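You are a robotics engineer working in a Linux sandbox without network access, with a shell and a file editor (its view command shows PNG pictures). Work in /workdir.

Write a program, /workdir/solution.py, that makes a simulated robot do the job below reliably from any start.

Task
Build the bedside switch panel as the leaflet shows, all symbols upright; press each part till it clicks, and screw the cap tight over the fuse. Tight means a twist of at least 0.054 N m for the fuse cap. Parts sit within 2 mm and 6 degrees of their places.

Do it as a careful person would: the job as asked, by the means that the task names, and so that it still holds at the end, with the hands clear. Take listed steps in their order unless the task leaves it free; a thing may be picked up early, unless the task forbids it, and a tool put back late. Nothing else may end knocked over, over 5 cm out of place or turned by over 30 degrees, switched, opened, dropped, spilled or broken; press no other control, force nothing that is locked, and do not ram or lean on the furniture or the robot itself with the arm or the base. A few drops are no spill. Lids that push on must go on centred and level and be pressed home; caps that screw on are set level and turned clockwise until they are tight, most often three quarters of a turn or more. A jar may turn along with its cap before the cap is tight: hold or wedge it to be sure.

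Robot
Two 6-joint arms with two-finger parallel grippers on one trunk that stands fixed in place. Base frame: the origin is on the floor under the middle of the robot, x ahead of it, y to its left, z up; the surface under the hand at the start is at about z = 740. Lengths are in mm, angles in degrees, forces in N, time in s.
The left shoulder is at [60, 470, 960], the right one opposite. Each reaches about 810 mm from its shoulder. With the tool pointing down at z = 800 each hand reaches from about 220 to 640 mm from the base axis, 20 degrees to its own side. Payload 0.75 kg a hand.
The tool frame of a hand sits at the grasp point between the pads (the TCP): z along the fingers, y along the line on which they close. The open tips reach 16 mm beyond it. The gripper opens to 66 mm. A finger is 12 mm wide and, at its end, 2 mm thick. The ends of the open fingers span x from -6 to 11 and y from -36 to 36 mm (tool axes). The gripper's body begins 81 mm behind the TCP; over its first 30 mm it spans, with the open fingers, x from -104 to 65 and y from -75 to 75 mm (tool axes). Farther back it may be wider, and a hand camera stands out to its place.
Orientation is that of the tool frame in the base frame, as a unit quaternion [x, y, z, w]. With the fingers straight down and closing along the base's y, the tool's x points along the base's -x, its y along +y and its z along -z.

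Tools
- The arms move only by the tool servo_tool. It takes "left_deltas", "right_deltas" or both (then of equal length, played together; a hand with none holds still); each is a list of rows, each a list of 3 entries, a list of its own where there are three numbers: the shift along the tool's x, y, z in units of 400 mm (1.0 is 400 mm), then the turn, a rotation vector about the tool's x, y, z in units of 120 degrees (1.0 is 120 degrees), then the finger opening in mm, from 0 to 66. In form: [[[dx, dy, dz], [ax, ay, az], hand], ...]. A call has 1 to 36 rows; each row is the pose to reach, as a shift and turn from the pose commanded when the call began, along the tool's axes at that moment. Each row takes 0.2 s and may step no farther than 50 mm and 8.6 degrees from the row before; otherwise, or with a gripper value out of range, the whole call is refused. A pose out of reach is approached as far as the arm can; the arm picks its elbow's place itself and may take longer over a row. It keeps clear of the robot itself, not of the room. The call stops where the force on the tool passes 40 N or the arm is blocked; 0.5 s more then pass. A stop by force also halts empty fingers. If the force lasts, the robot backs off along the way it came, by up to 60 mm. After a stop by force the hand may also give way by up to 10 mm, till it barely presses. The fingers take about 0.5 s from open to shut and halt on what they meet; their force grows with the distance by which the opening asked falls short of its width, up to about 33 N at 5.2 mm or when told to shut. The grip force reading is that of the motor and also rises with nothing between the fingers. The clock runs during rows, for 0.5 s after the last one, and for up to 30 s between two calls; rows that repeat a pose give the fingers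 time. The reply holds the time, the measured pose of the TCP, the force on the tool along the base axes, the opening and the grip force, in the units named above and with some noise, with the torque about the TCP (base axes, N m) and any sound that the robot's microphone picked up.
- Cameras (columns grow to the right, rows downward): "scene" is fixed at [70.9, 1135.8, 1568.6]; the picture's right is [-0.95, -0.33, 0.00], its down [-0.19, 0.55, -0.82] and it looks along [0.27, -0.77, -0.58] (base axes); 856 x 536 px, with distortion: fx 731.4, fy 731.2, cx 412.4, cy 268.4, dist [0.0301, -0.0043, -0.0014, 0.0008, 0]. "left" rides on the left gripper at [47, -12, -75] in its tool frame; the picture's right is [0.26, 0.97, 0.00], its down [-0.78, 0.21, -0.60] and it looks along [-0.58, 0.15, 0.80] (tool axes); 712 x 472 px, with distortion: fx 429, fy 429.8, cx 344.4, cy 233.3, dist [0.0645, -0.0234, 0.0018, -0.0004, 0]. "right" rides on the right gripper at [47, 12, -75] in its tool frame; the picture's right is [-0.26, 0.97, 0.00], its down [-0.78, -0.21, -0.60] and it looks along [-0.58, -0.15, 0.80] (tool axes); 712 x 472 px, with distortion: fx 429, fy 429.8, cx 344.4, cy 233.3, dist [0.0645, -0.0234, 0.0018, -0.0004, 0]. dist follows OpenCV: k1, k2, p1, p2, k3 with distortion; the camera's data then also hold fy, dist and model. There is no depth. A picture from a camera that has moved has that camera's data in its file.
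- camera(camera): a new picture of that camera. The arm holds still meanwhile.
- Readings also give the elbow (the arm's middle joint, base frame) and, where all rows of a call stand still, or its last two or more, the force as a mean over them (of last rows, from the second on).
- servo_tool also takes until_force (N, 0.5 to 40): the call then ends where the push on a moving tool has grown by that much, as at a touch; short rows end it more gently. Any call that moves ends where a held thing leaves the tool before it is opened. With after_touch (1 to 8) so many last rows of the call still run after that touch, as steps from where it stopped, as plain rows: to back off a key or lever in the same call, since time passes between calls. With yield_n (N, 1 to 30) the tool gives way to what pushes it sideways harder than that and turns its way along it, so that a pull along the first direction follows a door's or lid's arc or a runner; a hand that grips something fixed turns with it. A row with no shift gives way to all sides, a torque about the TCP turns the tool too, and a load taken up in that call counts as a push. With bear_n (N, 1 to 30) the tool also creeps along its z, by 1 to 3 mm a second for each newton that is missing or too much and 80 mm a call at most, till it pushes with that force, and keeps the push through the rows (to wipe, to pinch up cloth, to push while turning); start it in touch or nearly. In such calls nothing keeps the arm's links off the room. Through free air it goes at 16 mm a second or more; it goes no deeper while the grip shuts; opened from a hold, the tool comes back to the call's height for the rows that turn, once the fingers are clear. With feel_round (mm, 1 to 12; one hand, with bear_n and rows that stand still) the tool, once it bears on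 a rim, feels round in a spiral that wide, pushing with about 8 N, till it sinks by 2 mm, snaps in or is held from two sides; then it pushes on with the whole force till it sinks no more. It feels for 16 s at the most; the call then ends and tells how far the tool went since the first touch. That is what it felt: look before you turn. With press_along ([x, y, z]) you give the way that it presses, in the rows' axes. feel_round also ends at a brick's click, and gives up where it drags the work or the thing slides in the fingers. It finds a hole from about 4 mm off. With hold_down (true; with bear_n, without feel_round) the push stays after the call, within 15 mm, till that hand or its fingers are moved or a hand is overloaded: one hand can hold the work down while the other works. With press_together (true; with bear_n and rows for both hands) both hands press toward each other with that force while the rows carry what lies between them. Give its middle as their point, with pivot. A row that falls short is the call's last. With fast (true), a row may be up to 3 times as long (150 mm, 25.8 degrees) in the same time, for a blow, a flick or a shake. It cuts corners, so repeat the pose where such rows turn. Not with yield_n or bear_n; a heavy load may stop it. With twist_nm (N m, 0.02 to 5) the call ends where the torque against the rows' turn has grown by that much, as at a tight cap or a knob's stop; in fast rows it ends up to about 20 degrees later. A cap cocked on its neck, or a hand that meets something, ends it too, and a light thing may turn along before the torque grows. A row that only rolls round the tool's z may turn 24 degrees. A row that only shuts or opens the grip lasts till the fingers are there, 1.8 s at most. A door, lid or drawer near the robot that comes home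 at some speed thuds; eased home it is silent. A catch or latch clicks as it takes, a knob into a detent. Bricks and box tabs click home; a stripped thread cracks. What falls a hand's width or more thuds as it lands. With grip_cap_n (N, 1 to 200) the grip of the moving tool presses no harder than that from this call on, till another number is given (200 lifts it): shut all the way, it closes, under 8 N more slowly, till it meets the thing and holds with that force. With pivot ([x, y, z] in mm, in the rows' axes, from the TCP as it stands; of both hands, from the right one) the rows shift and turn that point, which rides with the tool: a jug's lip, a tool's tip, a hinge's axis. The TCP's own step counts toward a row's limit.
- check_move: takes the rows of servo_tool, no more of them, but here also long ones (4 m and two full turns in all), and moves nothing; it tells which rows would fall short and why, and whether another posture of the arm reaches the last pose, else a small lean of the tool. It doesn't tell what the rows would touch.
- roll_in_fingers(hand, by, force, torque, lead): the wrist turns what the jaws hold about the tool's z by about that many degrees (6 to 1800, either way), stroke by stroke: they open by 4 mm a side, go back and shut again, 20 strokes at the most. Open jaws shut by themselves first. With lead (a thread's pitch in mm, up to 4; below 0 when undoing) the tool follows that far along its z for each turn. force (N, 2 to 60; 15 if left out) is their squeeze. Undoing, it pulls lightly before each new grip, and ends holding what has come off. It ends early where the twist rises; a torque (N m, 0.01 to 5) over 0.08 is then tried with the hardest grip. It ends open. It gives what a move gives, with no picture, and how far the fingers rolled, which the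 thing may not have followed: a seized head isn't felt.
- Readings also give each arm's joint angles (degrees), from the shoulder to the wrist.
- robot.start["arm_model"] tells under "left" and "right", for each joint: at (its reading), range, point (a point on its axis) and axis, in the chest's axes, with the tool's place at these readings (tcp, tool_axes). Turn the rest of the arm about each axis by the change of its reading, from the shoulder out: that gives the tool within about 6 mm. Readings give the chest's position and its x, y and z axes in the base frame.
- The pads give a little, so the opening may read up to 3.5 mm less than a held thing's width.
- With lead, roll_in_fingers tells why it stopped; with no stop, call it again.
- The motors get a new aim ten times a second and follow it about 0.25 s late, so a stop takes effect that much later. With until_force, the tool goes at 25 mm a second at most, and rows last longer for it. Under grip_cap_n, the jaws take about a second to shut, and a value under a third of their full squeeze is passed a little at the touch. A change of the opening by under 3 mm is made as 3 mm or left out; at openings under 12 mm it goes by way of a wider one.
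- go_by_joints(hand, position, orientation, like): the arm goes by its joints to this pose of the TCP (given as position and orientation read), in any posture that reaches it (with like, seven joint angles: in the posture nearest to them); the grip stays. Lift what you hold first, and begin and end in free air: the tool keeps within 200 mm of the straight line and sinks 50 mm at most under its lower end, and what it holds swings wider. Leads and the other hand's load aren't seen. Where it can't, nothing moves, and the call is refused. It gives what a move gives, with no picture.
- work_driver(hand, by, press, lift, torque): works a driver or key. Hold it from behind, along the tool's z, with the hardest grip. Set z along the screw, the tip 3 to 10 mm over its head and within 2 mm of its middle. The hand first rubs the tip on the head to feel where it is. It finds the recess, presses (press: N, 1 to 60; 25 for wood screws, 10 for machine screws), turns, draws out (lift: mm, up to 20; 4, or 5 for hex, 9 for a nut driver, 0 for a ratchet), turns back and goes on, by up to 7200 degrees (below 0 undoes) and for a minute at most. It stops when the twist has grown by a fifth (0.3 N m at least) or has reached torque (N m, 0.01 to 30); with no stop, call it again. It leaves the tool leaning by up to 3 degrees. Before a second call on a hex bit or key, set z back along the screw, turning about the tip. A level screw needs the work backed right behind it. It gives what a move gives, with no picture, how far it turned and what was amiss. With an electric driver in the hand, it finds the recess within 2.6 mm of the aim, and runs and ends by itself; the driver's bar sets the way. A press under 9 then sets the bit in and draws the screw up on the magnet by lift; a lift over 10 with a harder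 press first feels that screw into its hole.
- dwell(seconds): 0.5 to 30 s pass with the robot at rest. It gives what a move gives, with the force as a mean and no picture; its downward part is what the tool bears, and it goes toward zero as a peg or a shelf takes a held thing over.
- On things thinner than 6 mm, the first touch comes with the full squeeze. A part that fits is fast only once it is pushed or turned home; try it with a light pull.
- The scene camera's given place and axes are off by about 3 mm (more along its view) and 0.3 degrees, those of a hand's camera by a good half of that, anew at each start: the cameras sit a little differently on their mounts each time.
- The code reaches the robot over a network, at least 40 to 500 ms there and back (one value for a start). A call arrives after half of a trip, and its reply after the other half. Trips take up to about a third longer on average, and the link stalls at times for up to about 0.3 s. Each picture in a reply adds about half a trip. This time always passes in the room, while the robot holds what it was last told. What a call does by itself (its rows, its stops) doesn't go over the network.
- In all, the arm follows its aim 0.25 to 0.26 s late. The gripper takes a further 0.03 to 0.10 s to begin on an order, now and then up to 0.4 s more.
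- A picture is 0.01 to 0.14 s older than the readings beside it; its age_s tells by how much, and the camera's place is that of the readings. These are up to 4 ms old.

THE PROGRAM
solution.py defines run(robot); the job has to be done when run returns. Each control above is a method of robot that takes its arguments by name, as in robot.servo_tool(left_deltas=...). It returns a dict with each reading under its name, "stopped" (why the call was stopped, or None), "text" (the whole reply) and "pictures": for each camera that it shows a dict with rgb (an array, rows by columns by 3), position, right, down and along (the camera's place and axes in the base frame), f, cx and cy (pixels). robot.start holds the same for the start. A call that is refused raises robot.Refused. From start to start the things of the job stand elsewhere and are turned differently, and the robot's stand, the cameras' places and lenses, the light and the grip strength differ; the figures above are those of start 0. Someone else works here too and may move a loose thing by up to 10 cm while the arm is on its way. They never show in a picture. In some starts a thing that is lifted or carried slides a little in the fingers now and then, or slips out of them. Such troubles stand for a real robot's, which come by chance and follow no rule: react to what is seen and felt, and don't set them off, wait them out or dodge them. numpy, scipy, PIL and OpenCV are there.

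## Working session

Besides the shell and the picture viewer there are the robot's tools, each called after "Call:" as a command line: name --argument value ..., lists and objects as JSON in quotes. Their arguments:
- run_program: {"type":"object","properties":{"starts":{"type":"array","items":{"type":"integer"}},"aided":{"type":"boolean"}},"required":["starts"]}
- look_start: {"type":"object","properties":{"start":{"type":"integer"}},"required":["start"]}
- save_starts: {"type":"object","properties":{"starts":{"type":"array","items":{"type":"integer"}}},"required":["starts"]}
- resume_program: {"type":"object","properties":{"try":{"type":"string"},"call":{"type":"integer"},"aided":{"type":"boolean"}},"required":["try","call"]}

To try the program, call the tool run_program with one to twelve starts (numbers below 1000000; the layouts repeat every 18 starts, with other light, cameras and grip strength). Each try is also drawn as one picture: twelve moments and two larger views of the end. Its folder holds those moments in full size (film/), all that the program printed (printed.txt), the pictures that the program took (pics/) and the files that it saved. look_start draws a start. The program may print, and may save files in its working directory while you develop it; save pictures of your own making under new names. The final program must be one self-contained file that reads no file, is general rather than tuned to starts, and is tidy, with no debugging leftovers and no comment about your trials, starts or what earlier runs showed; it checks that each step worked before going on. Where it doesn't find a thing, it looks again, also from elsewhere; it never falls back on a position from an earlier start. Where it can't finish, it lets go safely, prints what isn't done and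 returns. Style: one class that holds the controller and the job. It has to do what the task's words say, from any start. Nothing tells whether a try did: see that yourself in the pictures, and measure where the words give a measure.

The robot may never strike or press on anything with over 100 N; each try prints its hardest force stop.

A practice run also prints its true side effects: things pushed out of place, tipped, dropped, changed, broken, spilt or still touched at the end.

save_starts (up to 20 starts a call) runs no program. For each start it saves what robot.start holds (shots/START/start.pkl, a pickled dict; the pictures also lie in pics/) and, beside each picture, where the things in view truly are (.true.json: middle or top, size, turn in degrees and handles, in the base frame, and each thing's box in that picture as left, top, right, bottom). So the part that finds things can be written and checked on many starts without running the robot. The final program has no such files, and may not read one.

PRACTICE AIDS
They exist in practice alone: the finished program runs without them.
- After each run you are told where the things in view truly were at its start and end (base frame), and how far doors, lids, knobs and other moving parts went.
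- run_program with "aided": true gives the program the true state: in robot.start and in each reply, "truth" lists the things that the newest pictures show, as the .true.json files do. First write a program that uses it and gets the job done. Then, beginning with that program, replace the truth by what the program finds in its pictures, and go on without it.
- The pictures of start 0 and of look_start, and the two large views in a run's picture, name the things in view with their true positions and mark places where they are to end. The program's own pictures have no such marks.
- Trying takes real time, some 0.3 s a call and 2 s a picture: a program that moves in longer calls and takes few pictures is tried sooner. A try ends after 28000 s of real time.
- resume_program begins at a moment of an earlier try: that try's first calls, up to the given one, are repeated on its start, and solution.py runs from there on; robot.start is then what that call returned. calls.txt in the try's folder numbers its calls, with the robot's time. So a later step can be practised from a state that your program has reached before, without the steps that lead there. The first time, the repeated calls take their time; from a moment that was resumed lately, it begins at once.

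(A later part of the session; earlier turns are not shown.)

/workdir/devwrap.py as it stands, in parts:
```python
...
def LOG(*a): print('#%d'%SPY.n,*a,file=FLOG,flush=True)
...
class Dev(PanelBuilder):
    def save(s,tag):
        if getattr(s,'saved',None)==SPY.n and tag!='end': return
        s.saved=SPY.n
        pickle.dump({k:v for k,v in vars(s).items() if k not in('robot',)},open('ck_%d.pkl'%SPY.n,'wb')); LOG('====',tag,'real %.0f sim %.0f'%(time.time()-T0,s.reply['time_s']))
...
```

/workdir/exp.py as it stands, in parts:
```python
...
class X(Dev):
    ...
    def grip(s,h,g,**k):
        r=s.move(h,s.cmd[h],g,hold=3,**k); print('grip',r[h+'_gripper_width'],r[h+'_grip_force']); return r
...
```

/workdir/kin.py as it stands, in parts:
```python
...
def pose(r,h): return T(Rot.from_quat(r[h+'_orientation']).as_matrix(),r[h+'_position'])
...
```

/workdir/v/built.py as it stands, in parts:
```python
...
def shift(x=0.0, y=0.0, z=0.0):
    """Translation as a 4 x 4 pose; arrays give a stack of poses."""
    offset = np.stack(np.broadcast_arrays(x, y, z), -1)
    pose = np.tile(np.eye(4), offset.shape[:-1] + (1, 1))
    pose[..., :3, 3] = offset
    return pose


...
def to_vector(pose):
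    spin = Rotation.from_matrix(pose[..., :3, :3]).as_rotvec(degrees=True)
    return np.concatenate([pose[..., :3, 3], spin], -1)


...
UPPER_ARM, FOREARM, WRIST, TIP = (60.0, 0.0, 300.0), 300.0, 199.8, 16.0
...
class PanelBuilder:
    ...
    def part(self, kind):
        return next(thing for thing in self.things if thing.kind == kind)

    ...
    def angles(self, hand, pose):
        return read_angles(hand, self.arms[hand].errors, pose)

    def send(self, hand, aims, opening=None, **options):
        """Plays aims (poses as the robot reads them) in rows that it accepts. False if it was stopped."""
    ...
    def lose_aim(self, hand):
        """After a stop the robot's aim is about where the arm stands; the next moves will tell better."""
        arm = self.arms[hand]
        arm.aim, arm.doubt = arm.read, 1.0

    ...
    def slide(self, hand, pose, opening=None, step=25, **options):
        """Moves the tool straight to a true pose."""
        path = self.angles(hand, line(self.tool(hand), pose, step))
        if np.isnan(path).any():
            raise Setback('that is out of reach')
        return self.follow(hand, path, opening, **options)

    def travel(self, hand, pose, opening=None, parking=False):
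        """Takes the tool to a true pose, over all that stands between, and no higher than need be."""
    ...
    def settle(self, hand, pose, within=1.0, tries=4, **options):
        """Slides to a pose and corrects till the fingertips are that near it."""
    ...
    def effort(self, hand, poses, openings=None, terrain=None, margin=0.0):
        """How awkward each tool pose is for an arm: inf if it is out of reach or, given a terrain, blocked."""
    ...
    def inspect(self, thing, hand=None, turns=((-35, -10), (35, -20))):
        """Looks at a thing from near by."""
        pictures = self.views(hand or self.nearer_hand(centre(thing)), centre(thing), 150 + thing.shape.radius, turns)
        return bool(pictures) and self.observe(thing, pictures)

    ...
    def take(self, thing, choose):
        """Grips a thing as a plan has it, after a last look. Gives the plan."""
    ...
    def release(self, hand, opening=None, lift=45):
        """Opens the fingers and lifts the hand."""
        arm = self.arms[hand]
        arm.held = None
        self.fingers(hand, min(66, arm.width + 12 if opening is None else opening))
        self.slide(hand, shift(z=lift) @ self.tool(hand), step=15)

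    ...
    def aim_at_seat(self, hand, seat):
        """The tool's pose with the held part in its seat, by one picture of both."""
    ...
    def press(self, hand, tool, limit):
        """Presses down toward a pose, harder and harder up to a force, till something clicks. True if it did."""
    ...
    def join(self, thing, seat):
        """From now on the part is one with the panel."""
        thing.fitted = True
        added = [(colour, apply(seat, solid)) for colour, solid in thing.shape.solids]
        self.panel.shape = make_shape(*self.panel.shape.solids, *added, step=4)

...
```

```bash
cd /workdir; cat mk.py devwrap.py off.py s1.py; cat lg.sh; cat show.py aimv.py sm.py
```

```text
"mk.py final | mk.py dev [stop=..] [resume=..] [script=file] [max=n]"
import sys,glob
src=''.join(open(f).read() for f in sorted(glob.glob('/workdir/src/*.py')))
if sys.argv[1]=='dev':
    o=dict(a.split('=') for a in sys.argv[2:])
    src+='\n'+open('/workdir/devwrap.py').read()+'\nSTOP_AT=%r; RESUME=%r; MAX_SETBACKS=%s; SCRIPT=None\n'%(o.get('stop'),o.get('resume'),o.get('max',6))+(open(o['script']).read() if 'script' in o else '')
compile(src,'solution.py','exec'); open('/workdir/solution.py','w').write(src); print(len(src.split('\n')),'lines')
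"development wrapper: logging, truth comparison, checkpoints"
import sys,os,pickle,time,copy,traceback
sys.path.insert(0,'/workdir')
np.set_printoptions(suppress=True,linewidth=220,formatter={'float':'{:.1f}'.format})
NAME={'switch panel base':'base','grid frame':'frame','cover plate':'cover','fuse block':'block','light switch':'light','lamp switch':'lamp','cooling switch':'cooling','privacy switch':'privacy','housekeeping switch':'housekeeping','charger module':'charger','socket module':'socket','fuse holder':'holder','fan regulator':'regulator','regulator knob':'knob','fuse cap':'cap','fuse':'fuse'}
class Stop(Exception): pass
class Spy:
    def __init__(s,robot): s.r=robot; s.start=robot.start; s.n=0; s.truth=None; s.wait=0; s.Refused=robot.Refused
    def __getattr__(s,name):
        def call(**k):
            s.n+=1; t=time.time(); r=getattr(s.r,name)(**k); s.wait+=time.time()-t
            if name=='camera': s.truth=r.get('truth'); s.shot=r['pictures'][k['camera']]
            if r.get('stopped'): LOG('   STOPPED',r['stopped'][:150])
            for l in r['text'].split('\n'):
                if l.startswith('heard') or 'out of reach' in l: LOG('   ',l[:100])
            return r
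        return call
FLOG=open('log.txt','w')
def LOG(*a): print('#%d'%SPY.n,*a,file=FLOG,flush=True)
def tp(p): return '%s y%.1f t%.1f'%(p[:3,3]-[0,0,740],heading(p) if abs(p[2,2])>.5 else np.degrees(np.arctan2(-p[1,2],-p[0,2])),np.degrees(np.arccos(np.clip(p[2,2],-1,1)))) if p is not None else None
def small(t): return Record(**{k:v for k,v in vars(t).items() if k!='shape'})
class Dev(PanelBuilder):
    def save(s,tag):
        if getattr(s,'saved',None)==SPY.n and tag!='end': return
        s.saved=SPY.n
        pickle.dump({k:v for k,v in vars(s).items() if k not in('robot',)},open('ck_%d.pkl'%SPY.n,'wb')); LOG('====',tag,'real %.0f sim %.0f'%(time.time()-T0,s.reply['time_s']))
    def snap(s,hand):
        p=super().snap(hand); p.n=SPY.n; sh=SPY.shot
        os.makedirs('d',exist_ok=True); cv2.imwrite('d/%04d.png'%SPY.n,sh['rgb'][...,::-1])
        pickle.dump(dict(hand=hand,shot={k:v for k,v in sh.items() if k!='rgb'},arms=copy.deepcopy({h:Record(**{k:(v if k!='held' else v and [t is v for t in s.things].index(True)) for k,v in vars(a).items()}) for h,a in s.arms.items()}),things=[small(t) for t in s.things],truth=SPY.truth),open('d/%04d.pkl'%SPY.n,'wb'))
        return p
    def tr(s,t):
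        if not SPY.truth or t.pose is None: return ''
        l=[x for x in SPY.truth if x['name'] in NAME]
        if not l: return ''
        x=min(l,key=lambda x:norm(x['centre']-centre(t))+10*(NAME[x['name']]!=t.kind)); return '| true %s d=%s y%d t%d z%s'%(NAME[x['name']],centre(t)-x['centre'],x['yaw'],x['tilt'],x['foot_top_z'][0])
    def fit_near(s,*a,**k):
        f=super().fit_near(*a,**k); s.fits=getattr(s,'fits',[])+[f]; return f
    def plan_drag(s):
        p=super().plan_drag(); LOG('  drag',p.hand,p.grip[:3,3],'->',tp(p.spot[-1])); return p
    def fit(s,*a,**k):
        s.lastfit=f=super().fit(*a,**k); return f
    def calibrate_by(s,pictures,things,rough=False):
        r=super().calibrate_by(pictures,things,rough); LOG('calibrate',len(r[0]),'share %.2f'%r[1],[tp(t.pose) for t in things]); return r
    def find(s,t,pictures,region,odd=False):
        r=super().find(t,pictures,region,odd); LOG('  find',t.kind,r,tp(t.pose)); return r
    def observe(s,t,pictures):
        b=t.pose; s.fits=[]; r=super().observe(t,pictures); s.lastfit=max(s.fits,key=lambda f:f.share) if s.fits else s.lastfit; LOG('  observe',t.kind,r,'%.2f/%d'%(s.lastfit.share,s.lastfit.count),tp(t.pose),'known' if t.known else '','moved %.1f %.1f'%apart(b,t.pose) if t.pose is not None else '',s.tr(t)); return r
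    def plan(s,t,aside=False):
        t0=time.time(); p=super().plan(t,aside); LOG('  plan',t.kind,p.hand,'lean %.0f'%np.degrees(np.arccos(np.clip(-(t.pose@p.grip)[2,2],-1,1))),'q',s.angles(p.hand,t.pose@p.grip).round(),'->',tp(p.spot),'%.1fs'%(time.time()-t0)); return p
    def choose_berth(s):
        b=super().choose_berth(); LOG('berth',tp(b)); return b
    def check_hold(s,hand):
        a=s.arms[hand]; g=a.grip; p=super().check_hold(hand); LOG('  hold',a.held.kind,'w',a.width,'%.2f/%d'%(s.lastfit.share,s.lastfit.count),to_vector(inv(g)@a.grip),s.tr(a.held)); return p
    def aim_at_seat(s,hand,seat):
        b=s.panel.pose; r=super().aim_at_seat(hand,seat); LOG('  aim','%.2f/%d'%(s.lastfit.share,s.lastfit.count),'panel moved',to_vector(inv(b)@s.lastfit.pose)); return r
    def slide(s,hand,pose,*a,**k):
        r=super().slide(hand,pose,*a,**k); arm=s.arms[hand]
        if (k.get('push',0) and k.get('step',25)<25) or k.get('step',25)<=4: LOG('    slide push',k.get('push',0),'miss',((s.tool(hand)-pose)@[0,0,TIP,1])[:3],'F',arm.force,'w',arm.width)
        return r
    def attempt(s,what,step,*a,**k):
        s.save(what)
        if what==STOP_AT: raise Stop()
        return super().attempt(what,step,*a,**k)
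    def take(s,t,choose):
        s.save('take '+t.kind); return super().take(t,choose)
    def recover(s):
        LOG('!! SETBACK',traceback.format_exc().split('\n')[-2]); s.setbacks=getattr(s,'setbacks',0)+1
        if s.setbacks>MAX_SETBACKS: raise Stop()
        super().recover()
def run(robot):
    global SPY,T0
    SPY=Spy(robot); T0=time.time()
    if RESUME:
        J=Dev.__new__(Dev); vars(J).update(pickle.load(open('/workdir/runs/'+RESUME,'rb'))); J.robot=SPY; SPY.n=int(RESUME.split('_')[-1][:-4])
    else: J=Dev(SPY)
    try:
        if SCRIPT: SCRIPT(J)
        else: J.run()
    except Stop: print('stopped')
    except Exception: LOG('CRASH',traceback.format_exc()[-1500:]); print('CRASH')
    finally: J.save('end')
"offline helpers"
import sys,pickle,time,glob,json
import numpy as np
W='/workdir/'
def build(extra=''):
    fs=sorted(glob.glob(W+'src/*.py')); out=''
    for f in fs:
        t=open(f).read()
        if t.startswith('    #') and 'class PanelBuilder' not in out: out+='\nclass PanelBuilder:\n'
        out+=t
    return out
exec(compile(build(),'built','exec'))
open(W+'v/built.py','w').write(build())
np.set_printoptions(suppress=True,linewidth=200,precision=2)
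from mont import mont
NAME={'switch panel base':'base','grid frame':'frame','cover plate':'cover','fuse block':'block','light switch':'light','lamp switch':'lamp','cooling switch':'cooling','privacy switch':'privacy','housekeeping switch':'housekeeping','charger module':'charger','socket module':'socket','fuse holder':'holder','fan regulator':'regulator','regulator knob':'knob','fuse cap':'cap','fuse':'fuse'}
def pose_of(t):
    k=NAME[t['name']]; c=SHAPES[k].corners
    R=turn('z',t['yaw'])@turn('y',-t['tilt'])
    return shift(*t['centre'])@R@shift(z=-t['size'][2]/2) if t['tilt']>10 else shift(*t['centre'][:2],t['foot_top_z'][0])@R
def true_things(i):
    import truth as T
    ts=T.truth(i%18)
    for f in glob.glob(W+'runs/011_start%d/log.pkl'%(i%18)):
        for e in pickle.load(open(f,'rb')):
            for t in e['truth']:
                if not any(o['name']==t['name'] and norm(np.subtract(o['centre'],t['centre']))<15 for o in ts): ts.append(t)
    return [Record(kind=NAME[t['name']],pose=pose_of(t),t=t) for t in ts if t['name'] in NAME]
def draw(J,p,things,cam=None,s=1):
    cam=J.camera(p) if cam is None else cam
    im=cv2.resize(np.clip(p.rgb[...,::-1],0,255).astype(np.uint8),None,fx=s,fy=s,interpolation=cv2.INTER_CUBIC).copy()
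    for t in things:
        i=J.seen_edges(p,cam,t,t.pose,[])
        for u in project(p,cam,apply(t.pose,t.shape.points[i])): cv2.circle(im,tuple(np.round(((u+.5)*s-.5)*16).astype(int)),10,(255,0,255),-1,cv2.LINE_AA,4)
    c,_=cv2.findContours(cv2.resize(p.mask,None,fx=s,fy=s).astype(np.uint8),cv2.RETR_LIST,cv2.CHAIN_APPROX_SIMPLE); cv2.drawContours(im,c,-1,(0,255,255))
    return im
def survey(i,run='011'):
    start=pickle.load(open(W+f'shots/{i}/start.pkl','rb')); J=PanelBuilder(Record(start=start)); ps=[]
    for e in pickle.load(open(W+f'runs/{run}_start{i}/log.pkl','rb')):
        J.note(e['r']); ps.append(J.develop(e['h'],dict(e['pic'],rgb=cv2.imread(W+f'runs/{run}_start{i}/'+e['file'])[...,::-1])))
    return J,ps,start
COL={'mat':(60,110,60),'dark':(90,40,90),'black':(40,40,40),'slate':(200,140,110),'grey':(170,170,170),'steel':(200,200,120),'white':(255,255,255),'gold':(0,140,200),'wood':(130,180,230),'brown':(30,60,130),'red':(0,0,255),'yellow':(0,255,255),'green':(0,255,0),'blue':(255,0,0)}
def classes(p):
    L=np.array([likeness(p.tone,c) for c in COL]); k=L.argmax(0); m=L.max(0)[...,None]
    return np.uint8((np.array(list(COL.values()))[k]*m+(1-m)*[255,0,255])*p.mask[...,None])

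def loadck(path):
    J=PanelBuilder.__new__(PanelBuilder); vars(J).update(pickle.load(open(W+'runs/'+path,'rb'))); return J
def loadpic(run,n,J=None,own=True):
    """picture n of a run; with own, J's arms/things are set as at that time"""
    e=pickle.load(open(W+f'runs/{run}/d/{n:04d}.pkl','rb'))
    if J is None: J=PanelBuilder.__new__(PanelBuilder); own=True
    if own:
        J.things=[Record(shape=SHAPES[t.kind],**vars(t)) for t in e['things']]; J.panel,J.block,*J.parts=J.things
        J.arms=e['arms']
        for a in J.arms.values(): a.held=J.things[a.held] if isinstance(a.held,int) and not isinstance(a.held,bool) else None
    else: J.arms[e['hand']].width=e['arms'][e['hand']].width
    p=J.develop(e['hand'],dict(e['shot'],rgb=cv2.imread(W+f'runs/{run}/d/{n:04d}.png')[...,::-1])); p.n=n; p.truth=e['truth']
    return J,p
def picnums(run): return sorted(int(f[-8:-4]) for f in glob.glob(W+f'runs/{run}/d/*.png'))
def rebuild(J):
    """panel shape with the fitted parts"""
    for t in J.parts:
        if t.fitted: J.join(t,t.seat)
    for h,a in J.arms.items():
        if a.held is not None: a.held.pose=J.tool(h)@inv(a.grip)
def drawfit(J,p,t,pose,others=(),s=2,im=None,col=(255,0,255)):
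    cam=J.camera(p)
    if im is None: im=cv2.resize(np.clip(p.rgb[...,::-1],0,255).astype(np.uint8),None,fx=s,fy=s,interpolation=cv2.INTER_CUBIC).copy()
    i=J.seen_edges(p,cam,t,pose,others)
    for u in project(p,cam,apply(pose,t.shape.points[i])): cv2.circle(im,tuple(np.round(((u+.5)*s-.5)*16).astype(int)),20,col,-1,cv2.LINE_AA,4)
    return im
def SCRIPT(J):
    t=J.part('holder'); plan=J.take(t,lambda:J.plan(t)); hand=plan.hand; arm=J.arms[hand]; seat=t.seat
    J.travel(hand,shift(z=44)@J.panel.pose@seat@arm.grip)
    tool=J.aim_at_seat(hand,seat); R=J.panel.pose[:3,:3]
    for h in (37,33,29,26,24,22,20,18,16,14,12):
        PanelBuilder.slide(J,hand,shift(z=h)@tool,step=4,push=0.1 if h<24 else 0)
        LOG('h',h,R.T@((J.tool(hand)-tool)@[0,0,TIP,1])[:3],'F',R.T@arm.force,'q',arm.q)
        if h in(24,12): J.aim_at_seat(hand,seat); LOG('seen',to_vector(inv(J.lastfit.pose@seat)@t.pose))
#!/bin/bash
# lg.sh run [from] [to] [pattern]
awk -F'[# ]' -v a=${2:-0} -v b=${3:-99999} '!/^#/ || ($2>=a && $2<=b)' runs/$1/log.txt | grep -v "  find" | grep -E "${4:-.}" | cut -c1-${W:-150}
"show.py run n1 n2 ...: pictures with believed outlines -> v/m.png"
from off import *
run=sys.argv[1]; fs=[]
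for n in sys.argv[2:]:
    raw=n.endswith('r'); n=int(n.rstrip('r'))
    J,p=loadpic(run,n)
    for a_h,a in J.arms.items():
        if a.held is not None: a.held.pose=J.tool(a_h)@inv(a.grip)
    for t in J.parts:
        if t.fitted: t.pose=J.panel.pose@t.seat
    im=draw(J,p,[] if raw else [t for t in J.things if t.pose is not None]); fs.append('v/%d.png'%n); cv2.imwrite(fs[-1],im)
import subprocess; subprocess.run(['python3','mont.py','v/m.png',str(min(len(fs),3 if len(fs)!=4 else 2)),'712' if len(fs) in(1,2,4) else '600']+fs)
"aimv.py run n [scale]: held + panel fits"
from off import *
J,p=loadpic(sys.argv[1],int(sys.argv[2])); rebuild(J); S=int(sys.argv[3]) if len(sys.argv)>3 else 2
h=J.arms[p.hand].held
f=J.fit(h,[p],HELD,reach=7); h.pose=f.pose; print(f.share)
im=drawfit(J,p,h,h.pose,[],s=S,col=(255,255,0))
f=J.fit(J.panel,[p],NEAR,others=[h],reach=7); print(f.share,f.count,to_vector(inv(f.pose@h.seat)@h.pose))
im=drawfit(J,p,J.panel,f.pose,[h],s=S,im=im,col=(0,255,0))
cv2.imwrite('v/m.png',im[:400*S,60*S:620*S])
for t in p.truth or []:
    if t['foot_top_z'][1]>790: print(t['name'],t['centre'],t['yaw'],t['tilt'])
"sm.py run...: one-line story of each run"
import sys,re,glob
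for pat in sys.argv[1:]:
  for d in sorted(glob.glob('/workdir/runs/'+pat+'*')):
    out=[]; last=None; L=open(d+'/log.txt').read().split('\n'); takes=0; F=0
    for i,l in enumerate(L):
        m=re.match(r'#(\d+) +(.*)',l)
        if not m: continue
        n,t=m.groups()
        if t.startswith('==== take'): out.append('+')
        elif t.startswith('===='): out.append(' %s@%s'%(t.split()[1][:5],n))
        elif t.startswith('heard'):
            f=re.search(r'F \[\S+ \S+ (\S+)\] w (\S+)',L[i+1]); out.append('(%s%s)'%(t[7:].replace('snap',''),'%.0f%s'%(float(f[1]),'p'*(float(f[2])<1)) if f else ''))
        elif t.startswith('STOPPED'): out.append('[STOP@%s]'%n)
        elif t.startswith('!!'): out.append('[!%s@%s]'%(t.split('Setback:')[-1].strip()[:28],n))
        elif t.startswith('CRASH'): out.append('[CRASH@%s]'%n)
        elif t.startswith('observe') and ' False ' in t: out.append('[gone %s@%s]'%(t.split()[1][:5],n))
        elif t.startswith('drag'): pass
    print(d.split('/')[-1]+':',''.join(out),re.findall(r'real \d+ sim \d+',L[-2])[:1])
```

```bash
cd /workdir; ls runs | tail -20; cat runs/021_start0/log.txt | cut -c1-200; ls runs/021_start0 runs/021_start0/d
```

```text
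011_start3
011_start4
011_start5
011_start6
011_start7
011_start8
012_start10
013_start10
014_start10
015_start10
016_start0
016_start10
017_start10
018_start10
019_start0
019_start10
019_start8
020_start0
020_start8
021_start0
#670   plan holder left lean 10 q [39.0 30.0 106.0 -13.0 49.0 130.0] -> None 0.1s
#672   observe holder True 0.88/124 [386.3 250.7 0.0] y80.1 t0.0 known moved 0.5 0.1 | true holder d=[-2.7 -0.3 0.0] y80 t0 z740.0
#672   plan holder left lean 10 q [39.0 30.0 106.0 -13.0 49.0 130.0] -> None 0.0s
#679   hold holder w 43.8 0.81/94 [0.4 -0.3 -1.1 -0.9 -3.9 -0.6] | true holder d=[-4.0 -0.1 2.2] y-103 t4 z816.0
#679   aim 0.65/162 panel moved [0.3 0.3 0.5 0.1 0.0 -0.0]
#680 h 37 [-0.7 0.8 37.0] F [11.9 10.4 -1.2] q [58.3 43.2 64.0 7.7 62.2 -45.5]
#681 h 33 [-0.3 0.4 35.0] F [2.0 2.0 1.1] q [58.3 43.1 64.6 8.0 61.4 -45.7]
#682 h 29 [-0.2 0.8 30.0] F [1.9 1.1 2.5] q [58.3 43.4 65.0 8.0 60.6 -45.9]
#683 h 26 [-0.8 -2.0 23.6] F [-6.1 -7.6 0.7] q [58.2 44.2 64.8 8.6 61.0 -46.1]
#684 h 24 [0.0 0.0 23.0] F [6.5 7.2 -3.2] q [58.3 44.1 65.0 8.3 60.2 -46.1]
#685   hold holder w 43.8 0.76/93 [-0.3 0.3 -0.5 0.5 0.8 -0.1] | true holder d=[-4.0 0.1 1.6] y-103 t1 z797.0
#685   aim 0.58/137 panel moved [-0.6 -0.3 0.9 0.0 0.1 0.3]
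#685 seen [0.8 0.2 22.2 0.5 -0.8 -0.4]
#686 h 22 [-0.0 0.2 22.9] F [-1.9 -2.4 -0.7] q [58.3 44.0 65.4 8.4 59.7 -46.0]
#687 h 20 [0.4 1.0 22.9] F [-9.0 -8.2 4.2] q [58.2 44.1 65.3 8.5 59.6 -46.2]
#688 h 18 [-0.1 1.8 22.2] F [0.6 1.5 13.1] q [58.1 44.2 65.2 8.5 59.6 -46.3]
#689 h 16 [-0.1 1.8 22.2] F [-8.1 -7.2 11.4] q [58.0 44.1 65.4 8.7 59.4 -46.6]
#690 h 14 [-0.1 1.8 22.2] F [-6.5 -4.9 12.1] q [58.0 44.2 65.3 8.8 59.6 -46.7]
#691 h 12 [0.4 2.1 21.9] F [-3.5 -1.0 15.0] q [58.0 44.1 65.4 8.9 59.3 -46.8]
#692   hold holder w 43.8 0.70/92 [-0.2 0.0 0.7 -1.3 -0.9 -0.2] | true holder d=[-3.4 -0.0 2.1] y-103 t1 z797.0
#692   aim 0.60/139 panel moved [0.7 0.4 0.5 0.0 0.0 0.1]
#692 seen [-0.2 0.9 22.1 -0.4 -0.6 -1.1]
#692 ==== end real 29 sim 1359
runs/021_start0:
calls.txt
ck_692.pkl
d
film
film.png
log.txt
pics
printed.txt
solution.py

runs/021_start0/d:
0672.pkl
0672.png
0679.pkl
0679.png
0685.pkl
0685.png
0692.pkl
0692.png
```

View /workdir/start0/pics/000_scene.png

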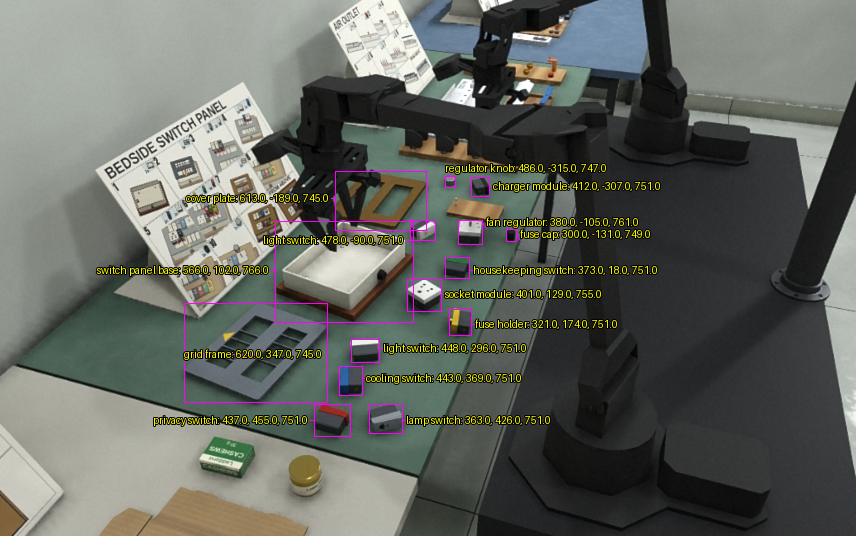

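```bash
cd /workdir; python3 aimv.py 021_start0 685 2; cp v/m.png v/a.png; python3 -c "
import cv2
a=cv2.imread('runs/021_start0/d/0692.png'); cv2.imwrite('v/b.png',cv2.resize(a[0:400,60:620],None,fx=2,fy=2,interpolation=cv2.INTER_CUBIC))"
```

```text
0.75929654
0.57636184 137 [ 0.79  0.16 22.23  0.55 -0.78 -0.41]
switch panel base [389.0, 17.0, 766.0] -103.0 0
grid frame [389.0, 17.0, 793.0] -103.0 0
light switch [430.0, 42.0, 795.0] -103.0 0
light switch [436.0, 64.0, 795.0] -103.0 0
lamp switch [425.0, 20.0, 795.0] -103.0 0
cooling switch [420.0, -2.0, 795.0] -103.0 0
fan regulator [413.0, -34.0, 798.0] -103.0 0
socket module [365.0, 69.0, 793.0] -103.0 0
charger module [357.0, 36.0, 793.0] -103.0 0
privacy switch [352.0, 14.0, 795.0] -103.0 0
housekeeping switch [347.0, -8.0, 795.0] -104.0 0
fuse holder [342.0, -31.0, 816.0] -103.0 1
```

View /workdir/v/a.png

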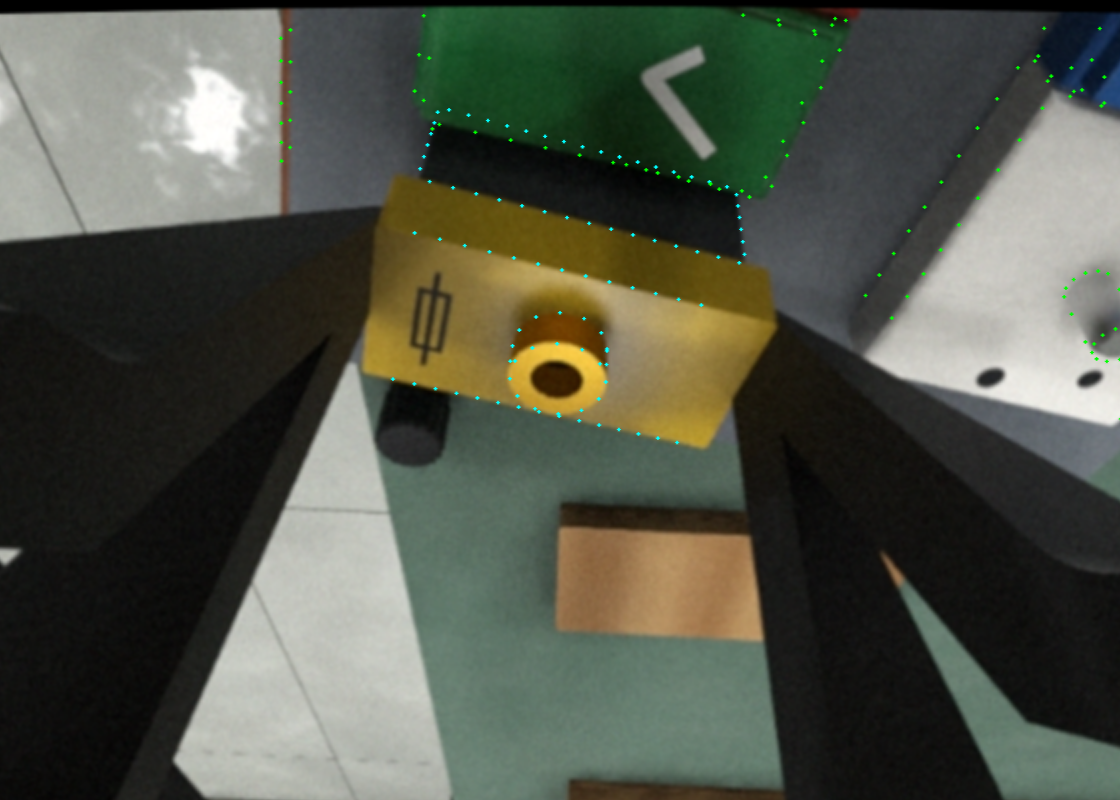

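View /workdir/v/b.png

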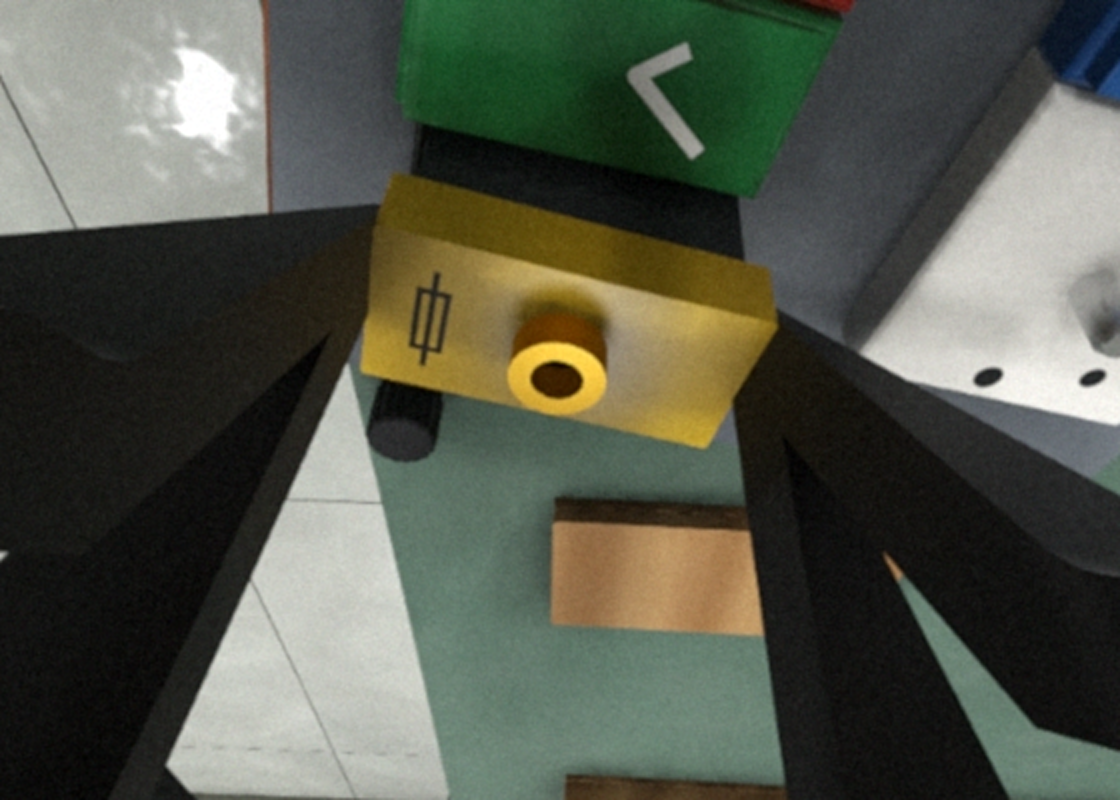

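```bash
cd /workdir; python3 sm.py 016 017 018 019 020; W=170 ./lg.sh 020_start0 560 680 "hold|aim|====|SETB|heard" | head -70
```

```text
016_start0:  surve@0 base@59++++[!it is not at its place yet@134]+[!it is not at its place yet@149]+[!it is not at its place yet@163] end@163 ['real 281 sim 360']
016_start10:  surve@0 base@59++++++ frame@180 light@214[STOP@220][!the fingers missed it@222]+++(35) light@275(24) lamp@300+(23) cooli@338++(20) regul@388(26) socke@409(21) charg@431+[STOP@467](28p) priva@479++(26) house@532+(24) holde@566(36) cover@593 end@593 ['real 751 sim 976']
017_start10:  end@214 ['real 0 sim 376']
018_start10:  end@214 ['real 0 sim 376']
019_start0:  surve@0 base@59++++[gone base@136][gone base@184][gone base@226][!it is nowhere to be seen@226] end@226 ['real 419 sim 479']
019_start10:  surve@0 base@59++++++ frame@176[gone frame@179][!there is no way to take it@189]+[!there is no way to take it@189] end@189 ['real 337 sim 351']
019_start8:  surve@0 base@59++++++[gone base@156][!it is nowhere to be seen@237] end@237 ['real 403 sim 417']
020_start0:  surve@0 base@59+++++ frame@161(22) light@184[STOP@191][!it slipped out of the finger@191]+[gone light@194]++(27) light@256+(27) lamp@294+(31) cooli@367+(23) regul@416[gone regul@419](20) socke@452(20) charg@502++(28) priva@550+(20) house@620(25) holde@656+[!it does not go in@761] end@761 ['real 1109 sim 1458']
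020_start8:  surve@0 base@59+[!the fingers missed it@82]+[gone cooli@84]++++++++++ frame@268(32) light@287+(22) light@347+(20) lamp@380[!it could not be made out@388] end@388 ['real 534 sim 685']
#560   hold privacy w 43.8 0.72/104 [-0.1 -1.0 0.2 -1.0 0.1 -1.1] | true privacy d=[-1.9 -1.2 0.8] y-120 t0 z762.0
#565 ==== take privacy real 830 sim 1141
#573   hold privacy w 43.8 0.86/97 [0.7 -0.9 0.1 -0.9 -1.0 -0.8] | true privacy d=[-3.4 -1.0 -0.1] y-104 t0 z820.0
#573   aim 0.68/277 panel moved [0.8 -0.3 0.7 -0.0 -0.1 0.1]
#583   hold privacy w 43.8 0.87/98 [0.0 0.2 -0.0 -0.1 0.1 -0.1] | true privacy d=[-2.8 -0.5 0.4] y-103 t1 z817.0
#583   aim 0.68/270 panel moved [0.1 0.4 0.5 -0.0 -0.1 -0.1]
#594   hold privacy w 43.8 0.88/98 [-0.1 0.3 1.0 0.1 0.0 0.1] | true privacy d=[-3.2 -0.3 -0.0] y-103 t1 z821.0
#594   aim 0.66/274 panel moved [-0.0 -0.1 0.7 0.0 -0.2 -0.1]
#605   hold privacy w 43.8 0.88/97 [0.5 -0.4 -0.7 -0.3 -0.1 -0.2] | true privacy d=[-3.2 -1.3 0.7] y-103 t1 z818.0
#605   aim 0.67/268 panel moved [0.2 -0.0 0.8 0.0 -0.2 -0.0]
#617     heard: snap
#620 ==== housekeeping real 900 sim 1224
#630   hold housekeeping w 43.8 0.80/99 [1.9 0.7 -1.3 1.0 -2.9 0.5] | true housekeeping d=[-4.2 -0.7 0.3] y-103 t3 z818.0
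#630   aim 0.73/298 panel moved [-1.3 -1.7 0.5 0.1 0.1 0.0]
#641   hold housekeeping w 43.8 0.81/99 [-0.3 0.4 0.4 0.8 -0.7 0.2] | true housekeeping d=[-3.9 -1.5 0.6] y-103 t1 z819.0
#641   aim 0.68/289 panel moved [0.3 0.3 0.6 0.1 0.1 -0.1]
#653     heard: snap
#656 ==== holder real 950 sim 1287
#656   plan holder left lean 45 q [19.0 42.0 102.0 38.0 69.0 -144.0] -> [385.0 250.0 0.0] y80.0 t0.0 0.8s
#659   observe holder True 0.80/124 [325.5 223.1 9.5] y-139.6 t86.0 known moved 0.7 0.4 | true holder d=[-2.8 -0.2 -0.3] y-140 t86 z739.0
#659   plan holder left lean 45 q [19.0 42.0 102.0 38.0 68.0 -144.0] -> [385.0 250.0 0.0] y80.0 t0.0 0.8s
#665   hold holder w 43.8 0.84/87 [0.0 0.4 0.9 -0.4 -1.6 -0.2] | true holder d=[-2.8 -1.5 1.0] y80 t0 z761.0
#670 ==== take holder real 980 sim 1323
#670   plan holder left lean 10 q [39.0 30.0 106.0 -13.0 49.0 130.0] -> None 0.0s
#672   observe holder True 0.87/124 [386.1 250.4 0.0] y80.1 t0.0 known moved 0.4 0.1 | true holder d=[-2.9 -0.6 0.0] y80 t0 z740.0
#672   plan holder left lean 10 q [39.0 30.0 106.0 -13.0 49.0 130.0] -> None 0.0s
#679   hold holder w 43.8 0.82/95 [0.3 -0.3 -2.2 -1.3 -3.5 -0.9] | true holder d=[-3.7 -0.1 2.0] y-104 t4 z815.0
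#679   aim 0.67/159 panel moved [-0.2 -0.0 0.5 -0.0 0.0 0.3]
```

```bash
cd /workdir; cat > s1.py <<'EOF'
def SCRIPT(J):
    t=J.part('holder'); hand='left'; arm=J.arms[hand]; seat=t.seat
    R=J.panel.pose[:3,:3]
    for off in ((0,0),(2,0),(-2,1),(0,2.5),(1.5,-2)):
        J.slide(hand,shift(z=44)@J.panel.pose@seat@arm.grip,step=10)
        tool=J.aim_at_seat(hand,seat)
        J.settle(hand,shift(z=26)@shift(*(R@[*off,0]))@tool,1,2,step=8)
        LOG('before',off,R.T@((J.tool(hand)-tool)@[0,0,TIP,1])[:3],'F',R.T@arm.force)
        t0=J.reply['time_s']
        along=(arm.aim[:3,:3].T@ (arm.read@inv(J.tool(hand)))[:3,:3]@-Z).tolist()
        J.send(hand,[arm.aim]*2,bear_n=8,feel_round=4,press_along=along)
        LOG(J.reply['text'][:900] if off==(0,0) else J.reply['stopped'])
        J.lose_aim(hand)
        LOG('after',R.T@((J.tool(hand)-tool)@[0,0,TIP,1])[:3],'F',R.T@arm.force,'dt',J.reply['time_s']-t0)
        J.aim_at_seat(hand,seat); LOG('seen',to_vector(inv(J.lastfit.pose@seat)@t.pose))
        if J.heard: break
        J.slide(hand,shift(z=30)@J.tool(hand),step=5)
EOF
python3 mk.py dev resume=021_start0/ck_692.pkl script=s1.py
```

```text
1580 lines
```

Call:
resume_program --try "021_start0" --call 692 --aided true

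```text
start 0: the program ran to its end; ended at 1373 s after 6 calls; force stops 0; side effects: sp fuse is still touched; picture: runs/022_start0/film.png
truly, at the start (base frame, mm): switch panel base middle [566.0, 102.0, 766.0], turned -100.0 degrees; fuse middle [440.0, -208.0, 756.0], turned -90.0 degrees; grid frame middle [620.0, 347.0, 745.0], turned 82.0 degrees; light switch middle [448.0, 296.0, 751.0], turned 116.0 degrees; light switch middle [478.0, -90.0, 751.0], turned -23.0 degrees; lamp switch middle [363.0, 426.0, 751.0], turned -50.0 degrees; cooling switch middle [443.0, 369.0, 751.0], turned -157.0 degrees; fan regulator middle [380.0, -105.0, 761.0], turned -169.0 degrees; socket module middle [401.0, 129.0, 755.0], turned -27.0 degrees; charger module middle [412.0, -307.0, 751.0], turned 31.0 degrees; privacy switch middle [437.0, 455.0, 751.0], turned 90.0 degrees; housekeeping switch middle [373.0, 18.0, 751.0], turned 93.0 degrees; fuse holder middle [321.0, 174.0, 751.0], turned -169.0 degrees; fuse cap middle [300.0, -131.0, 749.0], turned -77.0 degrees; cover plate middle [613.0, -189.0, 745.0], turned 89.0 degrees; regulator knob middle [486.0, -315.0, 747.0], turned 172.0 degrees
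truly, at the end (base frame, mm): switch panel base middle [388.0, 17.0, 766.0], turned -103.0 degrees; grid frame middle [388.0, 17.0, 793.0], turned -103.0 degrees; light switch middle [430.0, 42.0, 795.0], turned -103.0 degrees; light switch middle [435.0, 64.0, 795.0], turned -103.0 degrees; lamp switch middle [425.0, 20.0, 795.0], turned -103.0 degrees; cooling switch middle [420.0, -2.0, 795.0], turned -103.0 degrees; fan regulator middle [412.0, -35.0, 798.0], turned -103.0 degrees; socket module middle [365.0, 69.0, 793.0], turned -103.0 degrees; charger module middle [357.0, 36.0, 793.0], turned -103.0 degrees; privacy switch middle [352.0, 14.0, 795.0], turned -103.0 degrees; housekeeping switch middle [347.0, -8.0, 795.0], turned -104.0 degrees; fuse holder middle [342.0, -30.0, 796.0], turned -103.0 degrees; fuse cap middle [300.0, -131.0, 749.0], turned -77.0 degrees; cover plate middle [613.0, -189.0, 745.0], turned 89.0 degrees; fuse block middle [396.0, -208.0, 745.0], turned -90.0 degrees; vane middle [377.0, -482.0, 778.0], turned -90.0 degrees
```

```bash
cd /workdir; cat runs/022_start0/log.txt | cut -c1-300
```

```text
#694   hold holder w 43.8 0.81/90 [-0.3 -0.1 3.1 0.3 4.0 0.6] | true holder d=[-3.5 -0.1 2.1] y-101 t4 z819.0
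#694   aim 0.68/170 panel moved [-0.3 -0.6 0.5 0.0 0.0 -0.1]
#696 before (0, 0) [0.2 -1.3 27.3] F [-9.6 -8.8 0.0]
#697    STOPPED stopped in row 2 (left hand): it sank and bears again, or is held from two sides; the commanded pose is now the measured one
#697 time_s: 1372.2
left_position: [339.9, -31.3, 818.2]
left_orientation: [0.771, 0.63, -0.051, 0.07]
left_contact_force: [4.7, -7.1, 4.6]
left_mean force: [-2.11, 4.1, 7.35]
left_wrist_torque: [0.24, 0.31, -0.08]
left_gripper_width: 43.8
left_grip_force: 32.4
left_joint angles: [59.2, 47.6, 0.0, 62.5, 5.2, 61.2, -44.5]
left_elbow: [193.9, 245.2, 1118.1]
right_position: [332.4, -518.8, 995.2]
right_orientation: [-0.008, 1.0, -0.01, 0.014]
right_contact_force: [0.1, -0.1, -0.5]
right_mean force: [0.46, -0.11, -0.16]
right_wrist_torque: [-0.03, 0.02, 0.02]
right_gripper_width: 65.9
right_grip_force: 0.1
right_joint angles: [-9.5, -15.2, 0.0, 118.7, -1.0, 74.7, -10.2]
right_elbow: [38.9, -467.2, 1265.1]
left joints allow a turn about the tool's z of: [130.0, -220.0]
the left tool went since the first touch: [-1.0, 0.6, -18.9]
chest position: [-0.0, 0.0, 959.9]
chest axes: [[1.0, 0.0, 0.0001], [
#697 after [-0.6 -0.1 3.8] F [5.9 6.2 4.6] dt 6.900000000000091
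#698   hold holder w 43.8 0.42/94 [-2.9 0.4 -0.1 1.6 29.1 2.9] | true holder d=[-5.5 -7.4 4.5] y-103 t1 z778.0
#698   aim 0.53/144 panel moved [0.0 0.4 1.0 0.1 -0.1 -0.2]
#698 seen [15.9 0.4 7.2 1.0 -29.6 1.9]
#698 ==== end real 16 sim 1372
```

```bash
cd /workdir; cat > s1.py <<'EOF'
def SCRIPT(J):
    t=J.part('holder'); hand='left'; arm=J.arms[hand]; seat=t.seat
    R=J.panel.pose[:3,:3]; J.heard.clear()
    for off,N in (((2,0),8),((-2,1),8),((0,2.5),8),((2,-2.5),8),((0,0),30)):
        J.slide(hand,shift(z=44)@J.panel.pose@seat@arm.grip,step=10)
        tool=J.aim_at_seat(hand,seat)
        J.settle(hand,shift(z=26)@shift(*(R@[*off,0]))@tool,1,2,step=8)
        LOG('before',off,R.T@((J.tool(hand)-tool)@[0,0,TIP,1])[:3],'F',R.T@arm.force)
        t0=J.reply['time_s']; t1=time.time()
        along=(-J.tool(hand)[2,:3]).tolist()
        J.send(hand,[arm.aim]*2,bear_n=N,feel_round=4,press_along=along)
        J.lose_aim(hand)
        LOG('after',R.T@((J.tool(hand)-tool)@[0,0,TIP,1])[:3],'F',R.T@arm.force,J.reply['left_mean force'],'dt %.1f real %.1f'%(J.reply['time_s']-t0,time.time()-t1),re.findall('first touch.*',J.reply['text']))
        if J.heard: break
        J.slide(hand,shift(z=30)@J.tool(hand),step=5)
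    LOG(list(J.reply))
    tool=J.tool(hand)
    if not J.heard: J.press(hand,tool,29)
    J.release(hand,arm.width+10); J.join(t,seat); J.save('holder in')
    J.inspect(J.panel,hand)
EOF
python3 mk.py dev resume=021_start0/ck_692.pkl script=s1.py
```

```text
1583 lines
```

Call:
resume_program --try "021_start0" --call 692 --aided true

```text
start 0: the program ran to its end; ended at 1459 s after 33 calls; force stops 0; side effects: none; picture: runs/023_start0/film.png
truly, at the start (base frame, mm): switch panel base middle [566.0, 102.0, 766.0], turned -100.0 degrees; fuse middle [440.0, -208.0, 756.0], turned -90.0 degrees; grid frame middle [620.0, 347.0, 745.0], turned 82.0 degrees; light switch middle [448.0, 296.0, 751.0], turned 116.0 degrees; light switch middle [478.0, -90.0, 751.0], turned -23.0 degrees; lamp switch middle [363.0, 426.0, 751.0], turned -50.0 degrees; cooling switch middle [443.0, 369.0, 751.0], turned -157.0 degrees; fan regulator middle [380.0, -105.0, 761.0], turned -169.0 degrees; socket module middle [401.0, 129.0, 755.0], turned -27.0 degrees; charger module middle [412.0, -307.0, 751.0], turned 31.0 degrees; privacy switch middle [437.0, 455.0, 751.0], turned 90.0 degrees; housekeeping switch middle [373.0, 18.0, 751.0], turned 93.0 degrees; fuse holder middle [321.0, 174.0, 751.0], turned -169.0 degrees; fuse cap middle [300.0, -131.0, 749.0], turned -77.0 degrees; cover plate middle [613.0, -189.0, 745.0], turned 89.0 degrees; regulator knob middle [486.0, -315.0, 747.0], turned 172.0 degrees
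truly, at the end (base frame, mm): switch panel base middle [390.0, 12.0, 766.0], turned -102.0 degrees; grid frame middle [390.0, 12.0, 793.0], turned -101.0 degrees; light switch middle [431.0, 38.0, 795.0], turned -101.0 degrees; light switch middle [436.0, 60.0, 795.0], turned -102.0 degrees; lamp switch middle [427.0, 16.0, 795.0], turned -101.0 degrees; cooling switch middle [423.0, -6.0, 795.0], turned -101.0 degrees; fan regulator middle [416.0, -39.0, 798.0], turned -101.0 degrees; socket module middle [365.0, 63.0, 793.0], turned -102.0 degrees; charger module middle [358.0, 30.0, 793.0], turned -102.0 degrees; privacy switch middle [354.0, 8.0, 795.0], turned -101.0 degrees; housekeeping switch middle [349.0, -14.0, 795.0], turned -102.0 degrees; fuse holder middle [345.0, -36.0, 795.0], turned -101.0 degrees; fuse cap middle [300.0, -131.0, 749.0], turned -77.0 degrees; cover plate middle [613.0, -189.0, 745.0], turned 89.0 degrees; regulator knob middle [486.0, -315.0, 747.0], turned 172.0 degrees; vane middle [377.0, -482.0, 778.0], turned -90.0 degrees
```

```bash
cd /workdir; cat runs/023_start0/log.txt | cut -c1-400
```

```text
#694   hold holder w 43.8 0.81/90 [-0.9 -0.2 2.7 0.2 3.9 0.6] | true holder d=[-3.2 0.3 1.7] y-101 t4 z818.0
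#694   aim 0.63/164 panel moved [-0.4 0.0 0.5 0.1 -0.0 -0.4]
#696 before (2, 0) [2.3 -1.0 27.5] F [-9.5 -8.5 0.2]
#697 after [3.5 0.6 23.1] F [-5.7 -3.0 10.5] [-0.52, 1.61, 9.78] dt 18.1 real 22.9 ['first touch: [-0.2, -0.1, -0.6]']
#700   hold holder w 43.8 0.80/90 [-0.1 -0.4 0.1 -0.9 0.4 0.0] | true holder d=[-3.3 0.5 2.1] y-103 t1 z819.0
#700   aim 0.61/161 panel moved [0.1 0.1 0.3 0.1 -0.0 -0.1]
#701 before (-2, 1) [-1.3 1.0 26.7] F [2.0 1.8 2.5]
#702    STOPPED stopped in row 2 (left hand): it sank and bears again, or is held from two sides; the commanded pose is now the measured one
#702 after [-0.5 0.3 3.1] F [-1.4 -1.5 3.8] [0.28, -0.75, 7.41] dt 4.9 real 5.1 ['first touch: [-0.5, -0.1, -18.4]']
#705   hold holder w 43.8 0.79/90 [0.1 0.3 -0.6 -0.2 -0.7 0.0] | true holder d=[-4.1 0.8 1.9] y-103 t1 z819.0
#705   aim 0.66/166 panel moved [0.8 0.5 0.5 -0.0 -0.0 0.9]
#707 before (0, 2.5) [0.5 2.7 26.9] F [1.6 1.2 2.4]
#708    STOPPED stopped in row 2 (left hand): it sank and bears again, or is held from two sides; the commanded pose is now the measured one
#708 after [-1.7 -2.7 2.3] F [-1.5 -1.2 2.3] [0.59, 0.93, 8.62] dt 10.1 real 11.1 ['first touch: [-6.0, 3.2, -19.4]']
#711   hold holder w 43.8 0.85/91 [0.2 -0.1 0.8 0.0 0.3 -0.3] | true holder d=[-3.6 -0.1 1.6] y-102 t1 z818.0
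#711   aim 0.59/167 panel moved [0.6 -0.7 0.4 0.1 -0.0 -0.1]
#713 before (2, -2.5) [3.4 -3.0 25.2] F [10.6 9.6 -3.5]
#714 after [7.7 0.1 23.8] F [-0.3 1.0 11.0] [0.3, 0.03, 9.4] dt 18.6 real 20.5 ['first touch: [-0.5, -0.9, 0.0]']
#717   hold holder w 43.8 0.82/91 [-0.3 -0.1 -0.1 -0.4 0.0 0.1] | true holder d=[-4.4 -0.1 1.5] y-102 t1 z821.0
#717   aim 0.65/170 panel moved [0.1 0.2 0.3 0.1 -0.0 -0.0]
#718 before (0, 0) [-0.3 -0.9 26.2] F [1.5 0.9 2.7]
#719    STOPPED stopped in row 2 (left hand): it sank and bears again, or is held from two sides; the commanded pose is now the measured one
#719     heard: snap
#719 after [3.1 3.7 2.2] F [4.9 4.5 4.8] [-0.34, 2.03, 10.8] dt 4.7 real 5.4 ['first touch: [3.4, -4.1, -20.1]']
#719 ['stopped', 'text', 'time_s', 'left_position', 'left_orientation', 'left_contact_force', 'left_mean force', 'left_wrist_torque', 'left_gripper_width', 'left_grip_force', 'left_joint angles', 'left_elbow', 'right_position', 'right_orientation', 'right_contact_force', 'right_mean force', 'right_wrist_torque', 'right_gripper_width', 'right_grip_force', 'right_joint angles', 'right_elbow', "left 
#721 ==== holder in real 98 sim 1452
#725   observe base True 0.76/1881 [387.1 10.8 0.0] y-101.5 t0.0  moved 4.4 1.1 | true base d=[-3.4 -1.1 13.3] y-102 t0 z740.0
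#725 ==== end real 113 sim 1458
```

```bash
cd /workdir; cat > s1.py <<'EOF'
def SCRIPT(J):
    t=J.part('cover'); R=J.panel.pose[:3,:3]; J.heard.clear()
    plan=J.take(t,lambda:J.plan(t)); hand=plan.hand; arm=J.arms[hand]
    LOG('grip',to_vector(arm.grip),arm.grip@[0,0,TIP,1])
    seats = J.seats(t, np.eye(4)); poses = J.panel.pose @ seats @ arm.grip
    seat = seats[np.nanargmin(J.effort(hand, poses) + abs(J.angles(hand, poses) - arm.q).sum(-1) / 1000)]
    J.travel(hand,shift(z=32)@J.panel.pose@seat@arm.grip); J.save('hover')
    tool=J.aim_at_seat(hand,seat); LOG('seen',to_vector(inv(J.lastfit.pose@seat)@t.pose))
    for h in (24,18):
        J.settle(hand,shift(z=h)@tool,0.6,4,step=4)
    tool=J.aim_at_seat(hand,seat); LOG('seen',to_vector(inv(J.lastfit.pose@seat)@t.pose))
    J.save('low')
EOF
python3 mk.py dev resume=023_start0/ck_725.pkl script=s1.py
```

```text
1575 lines
```

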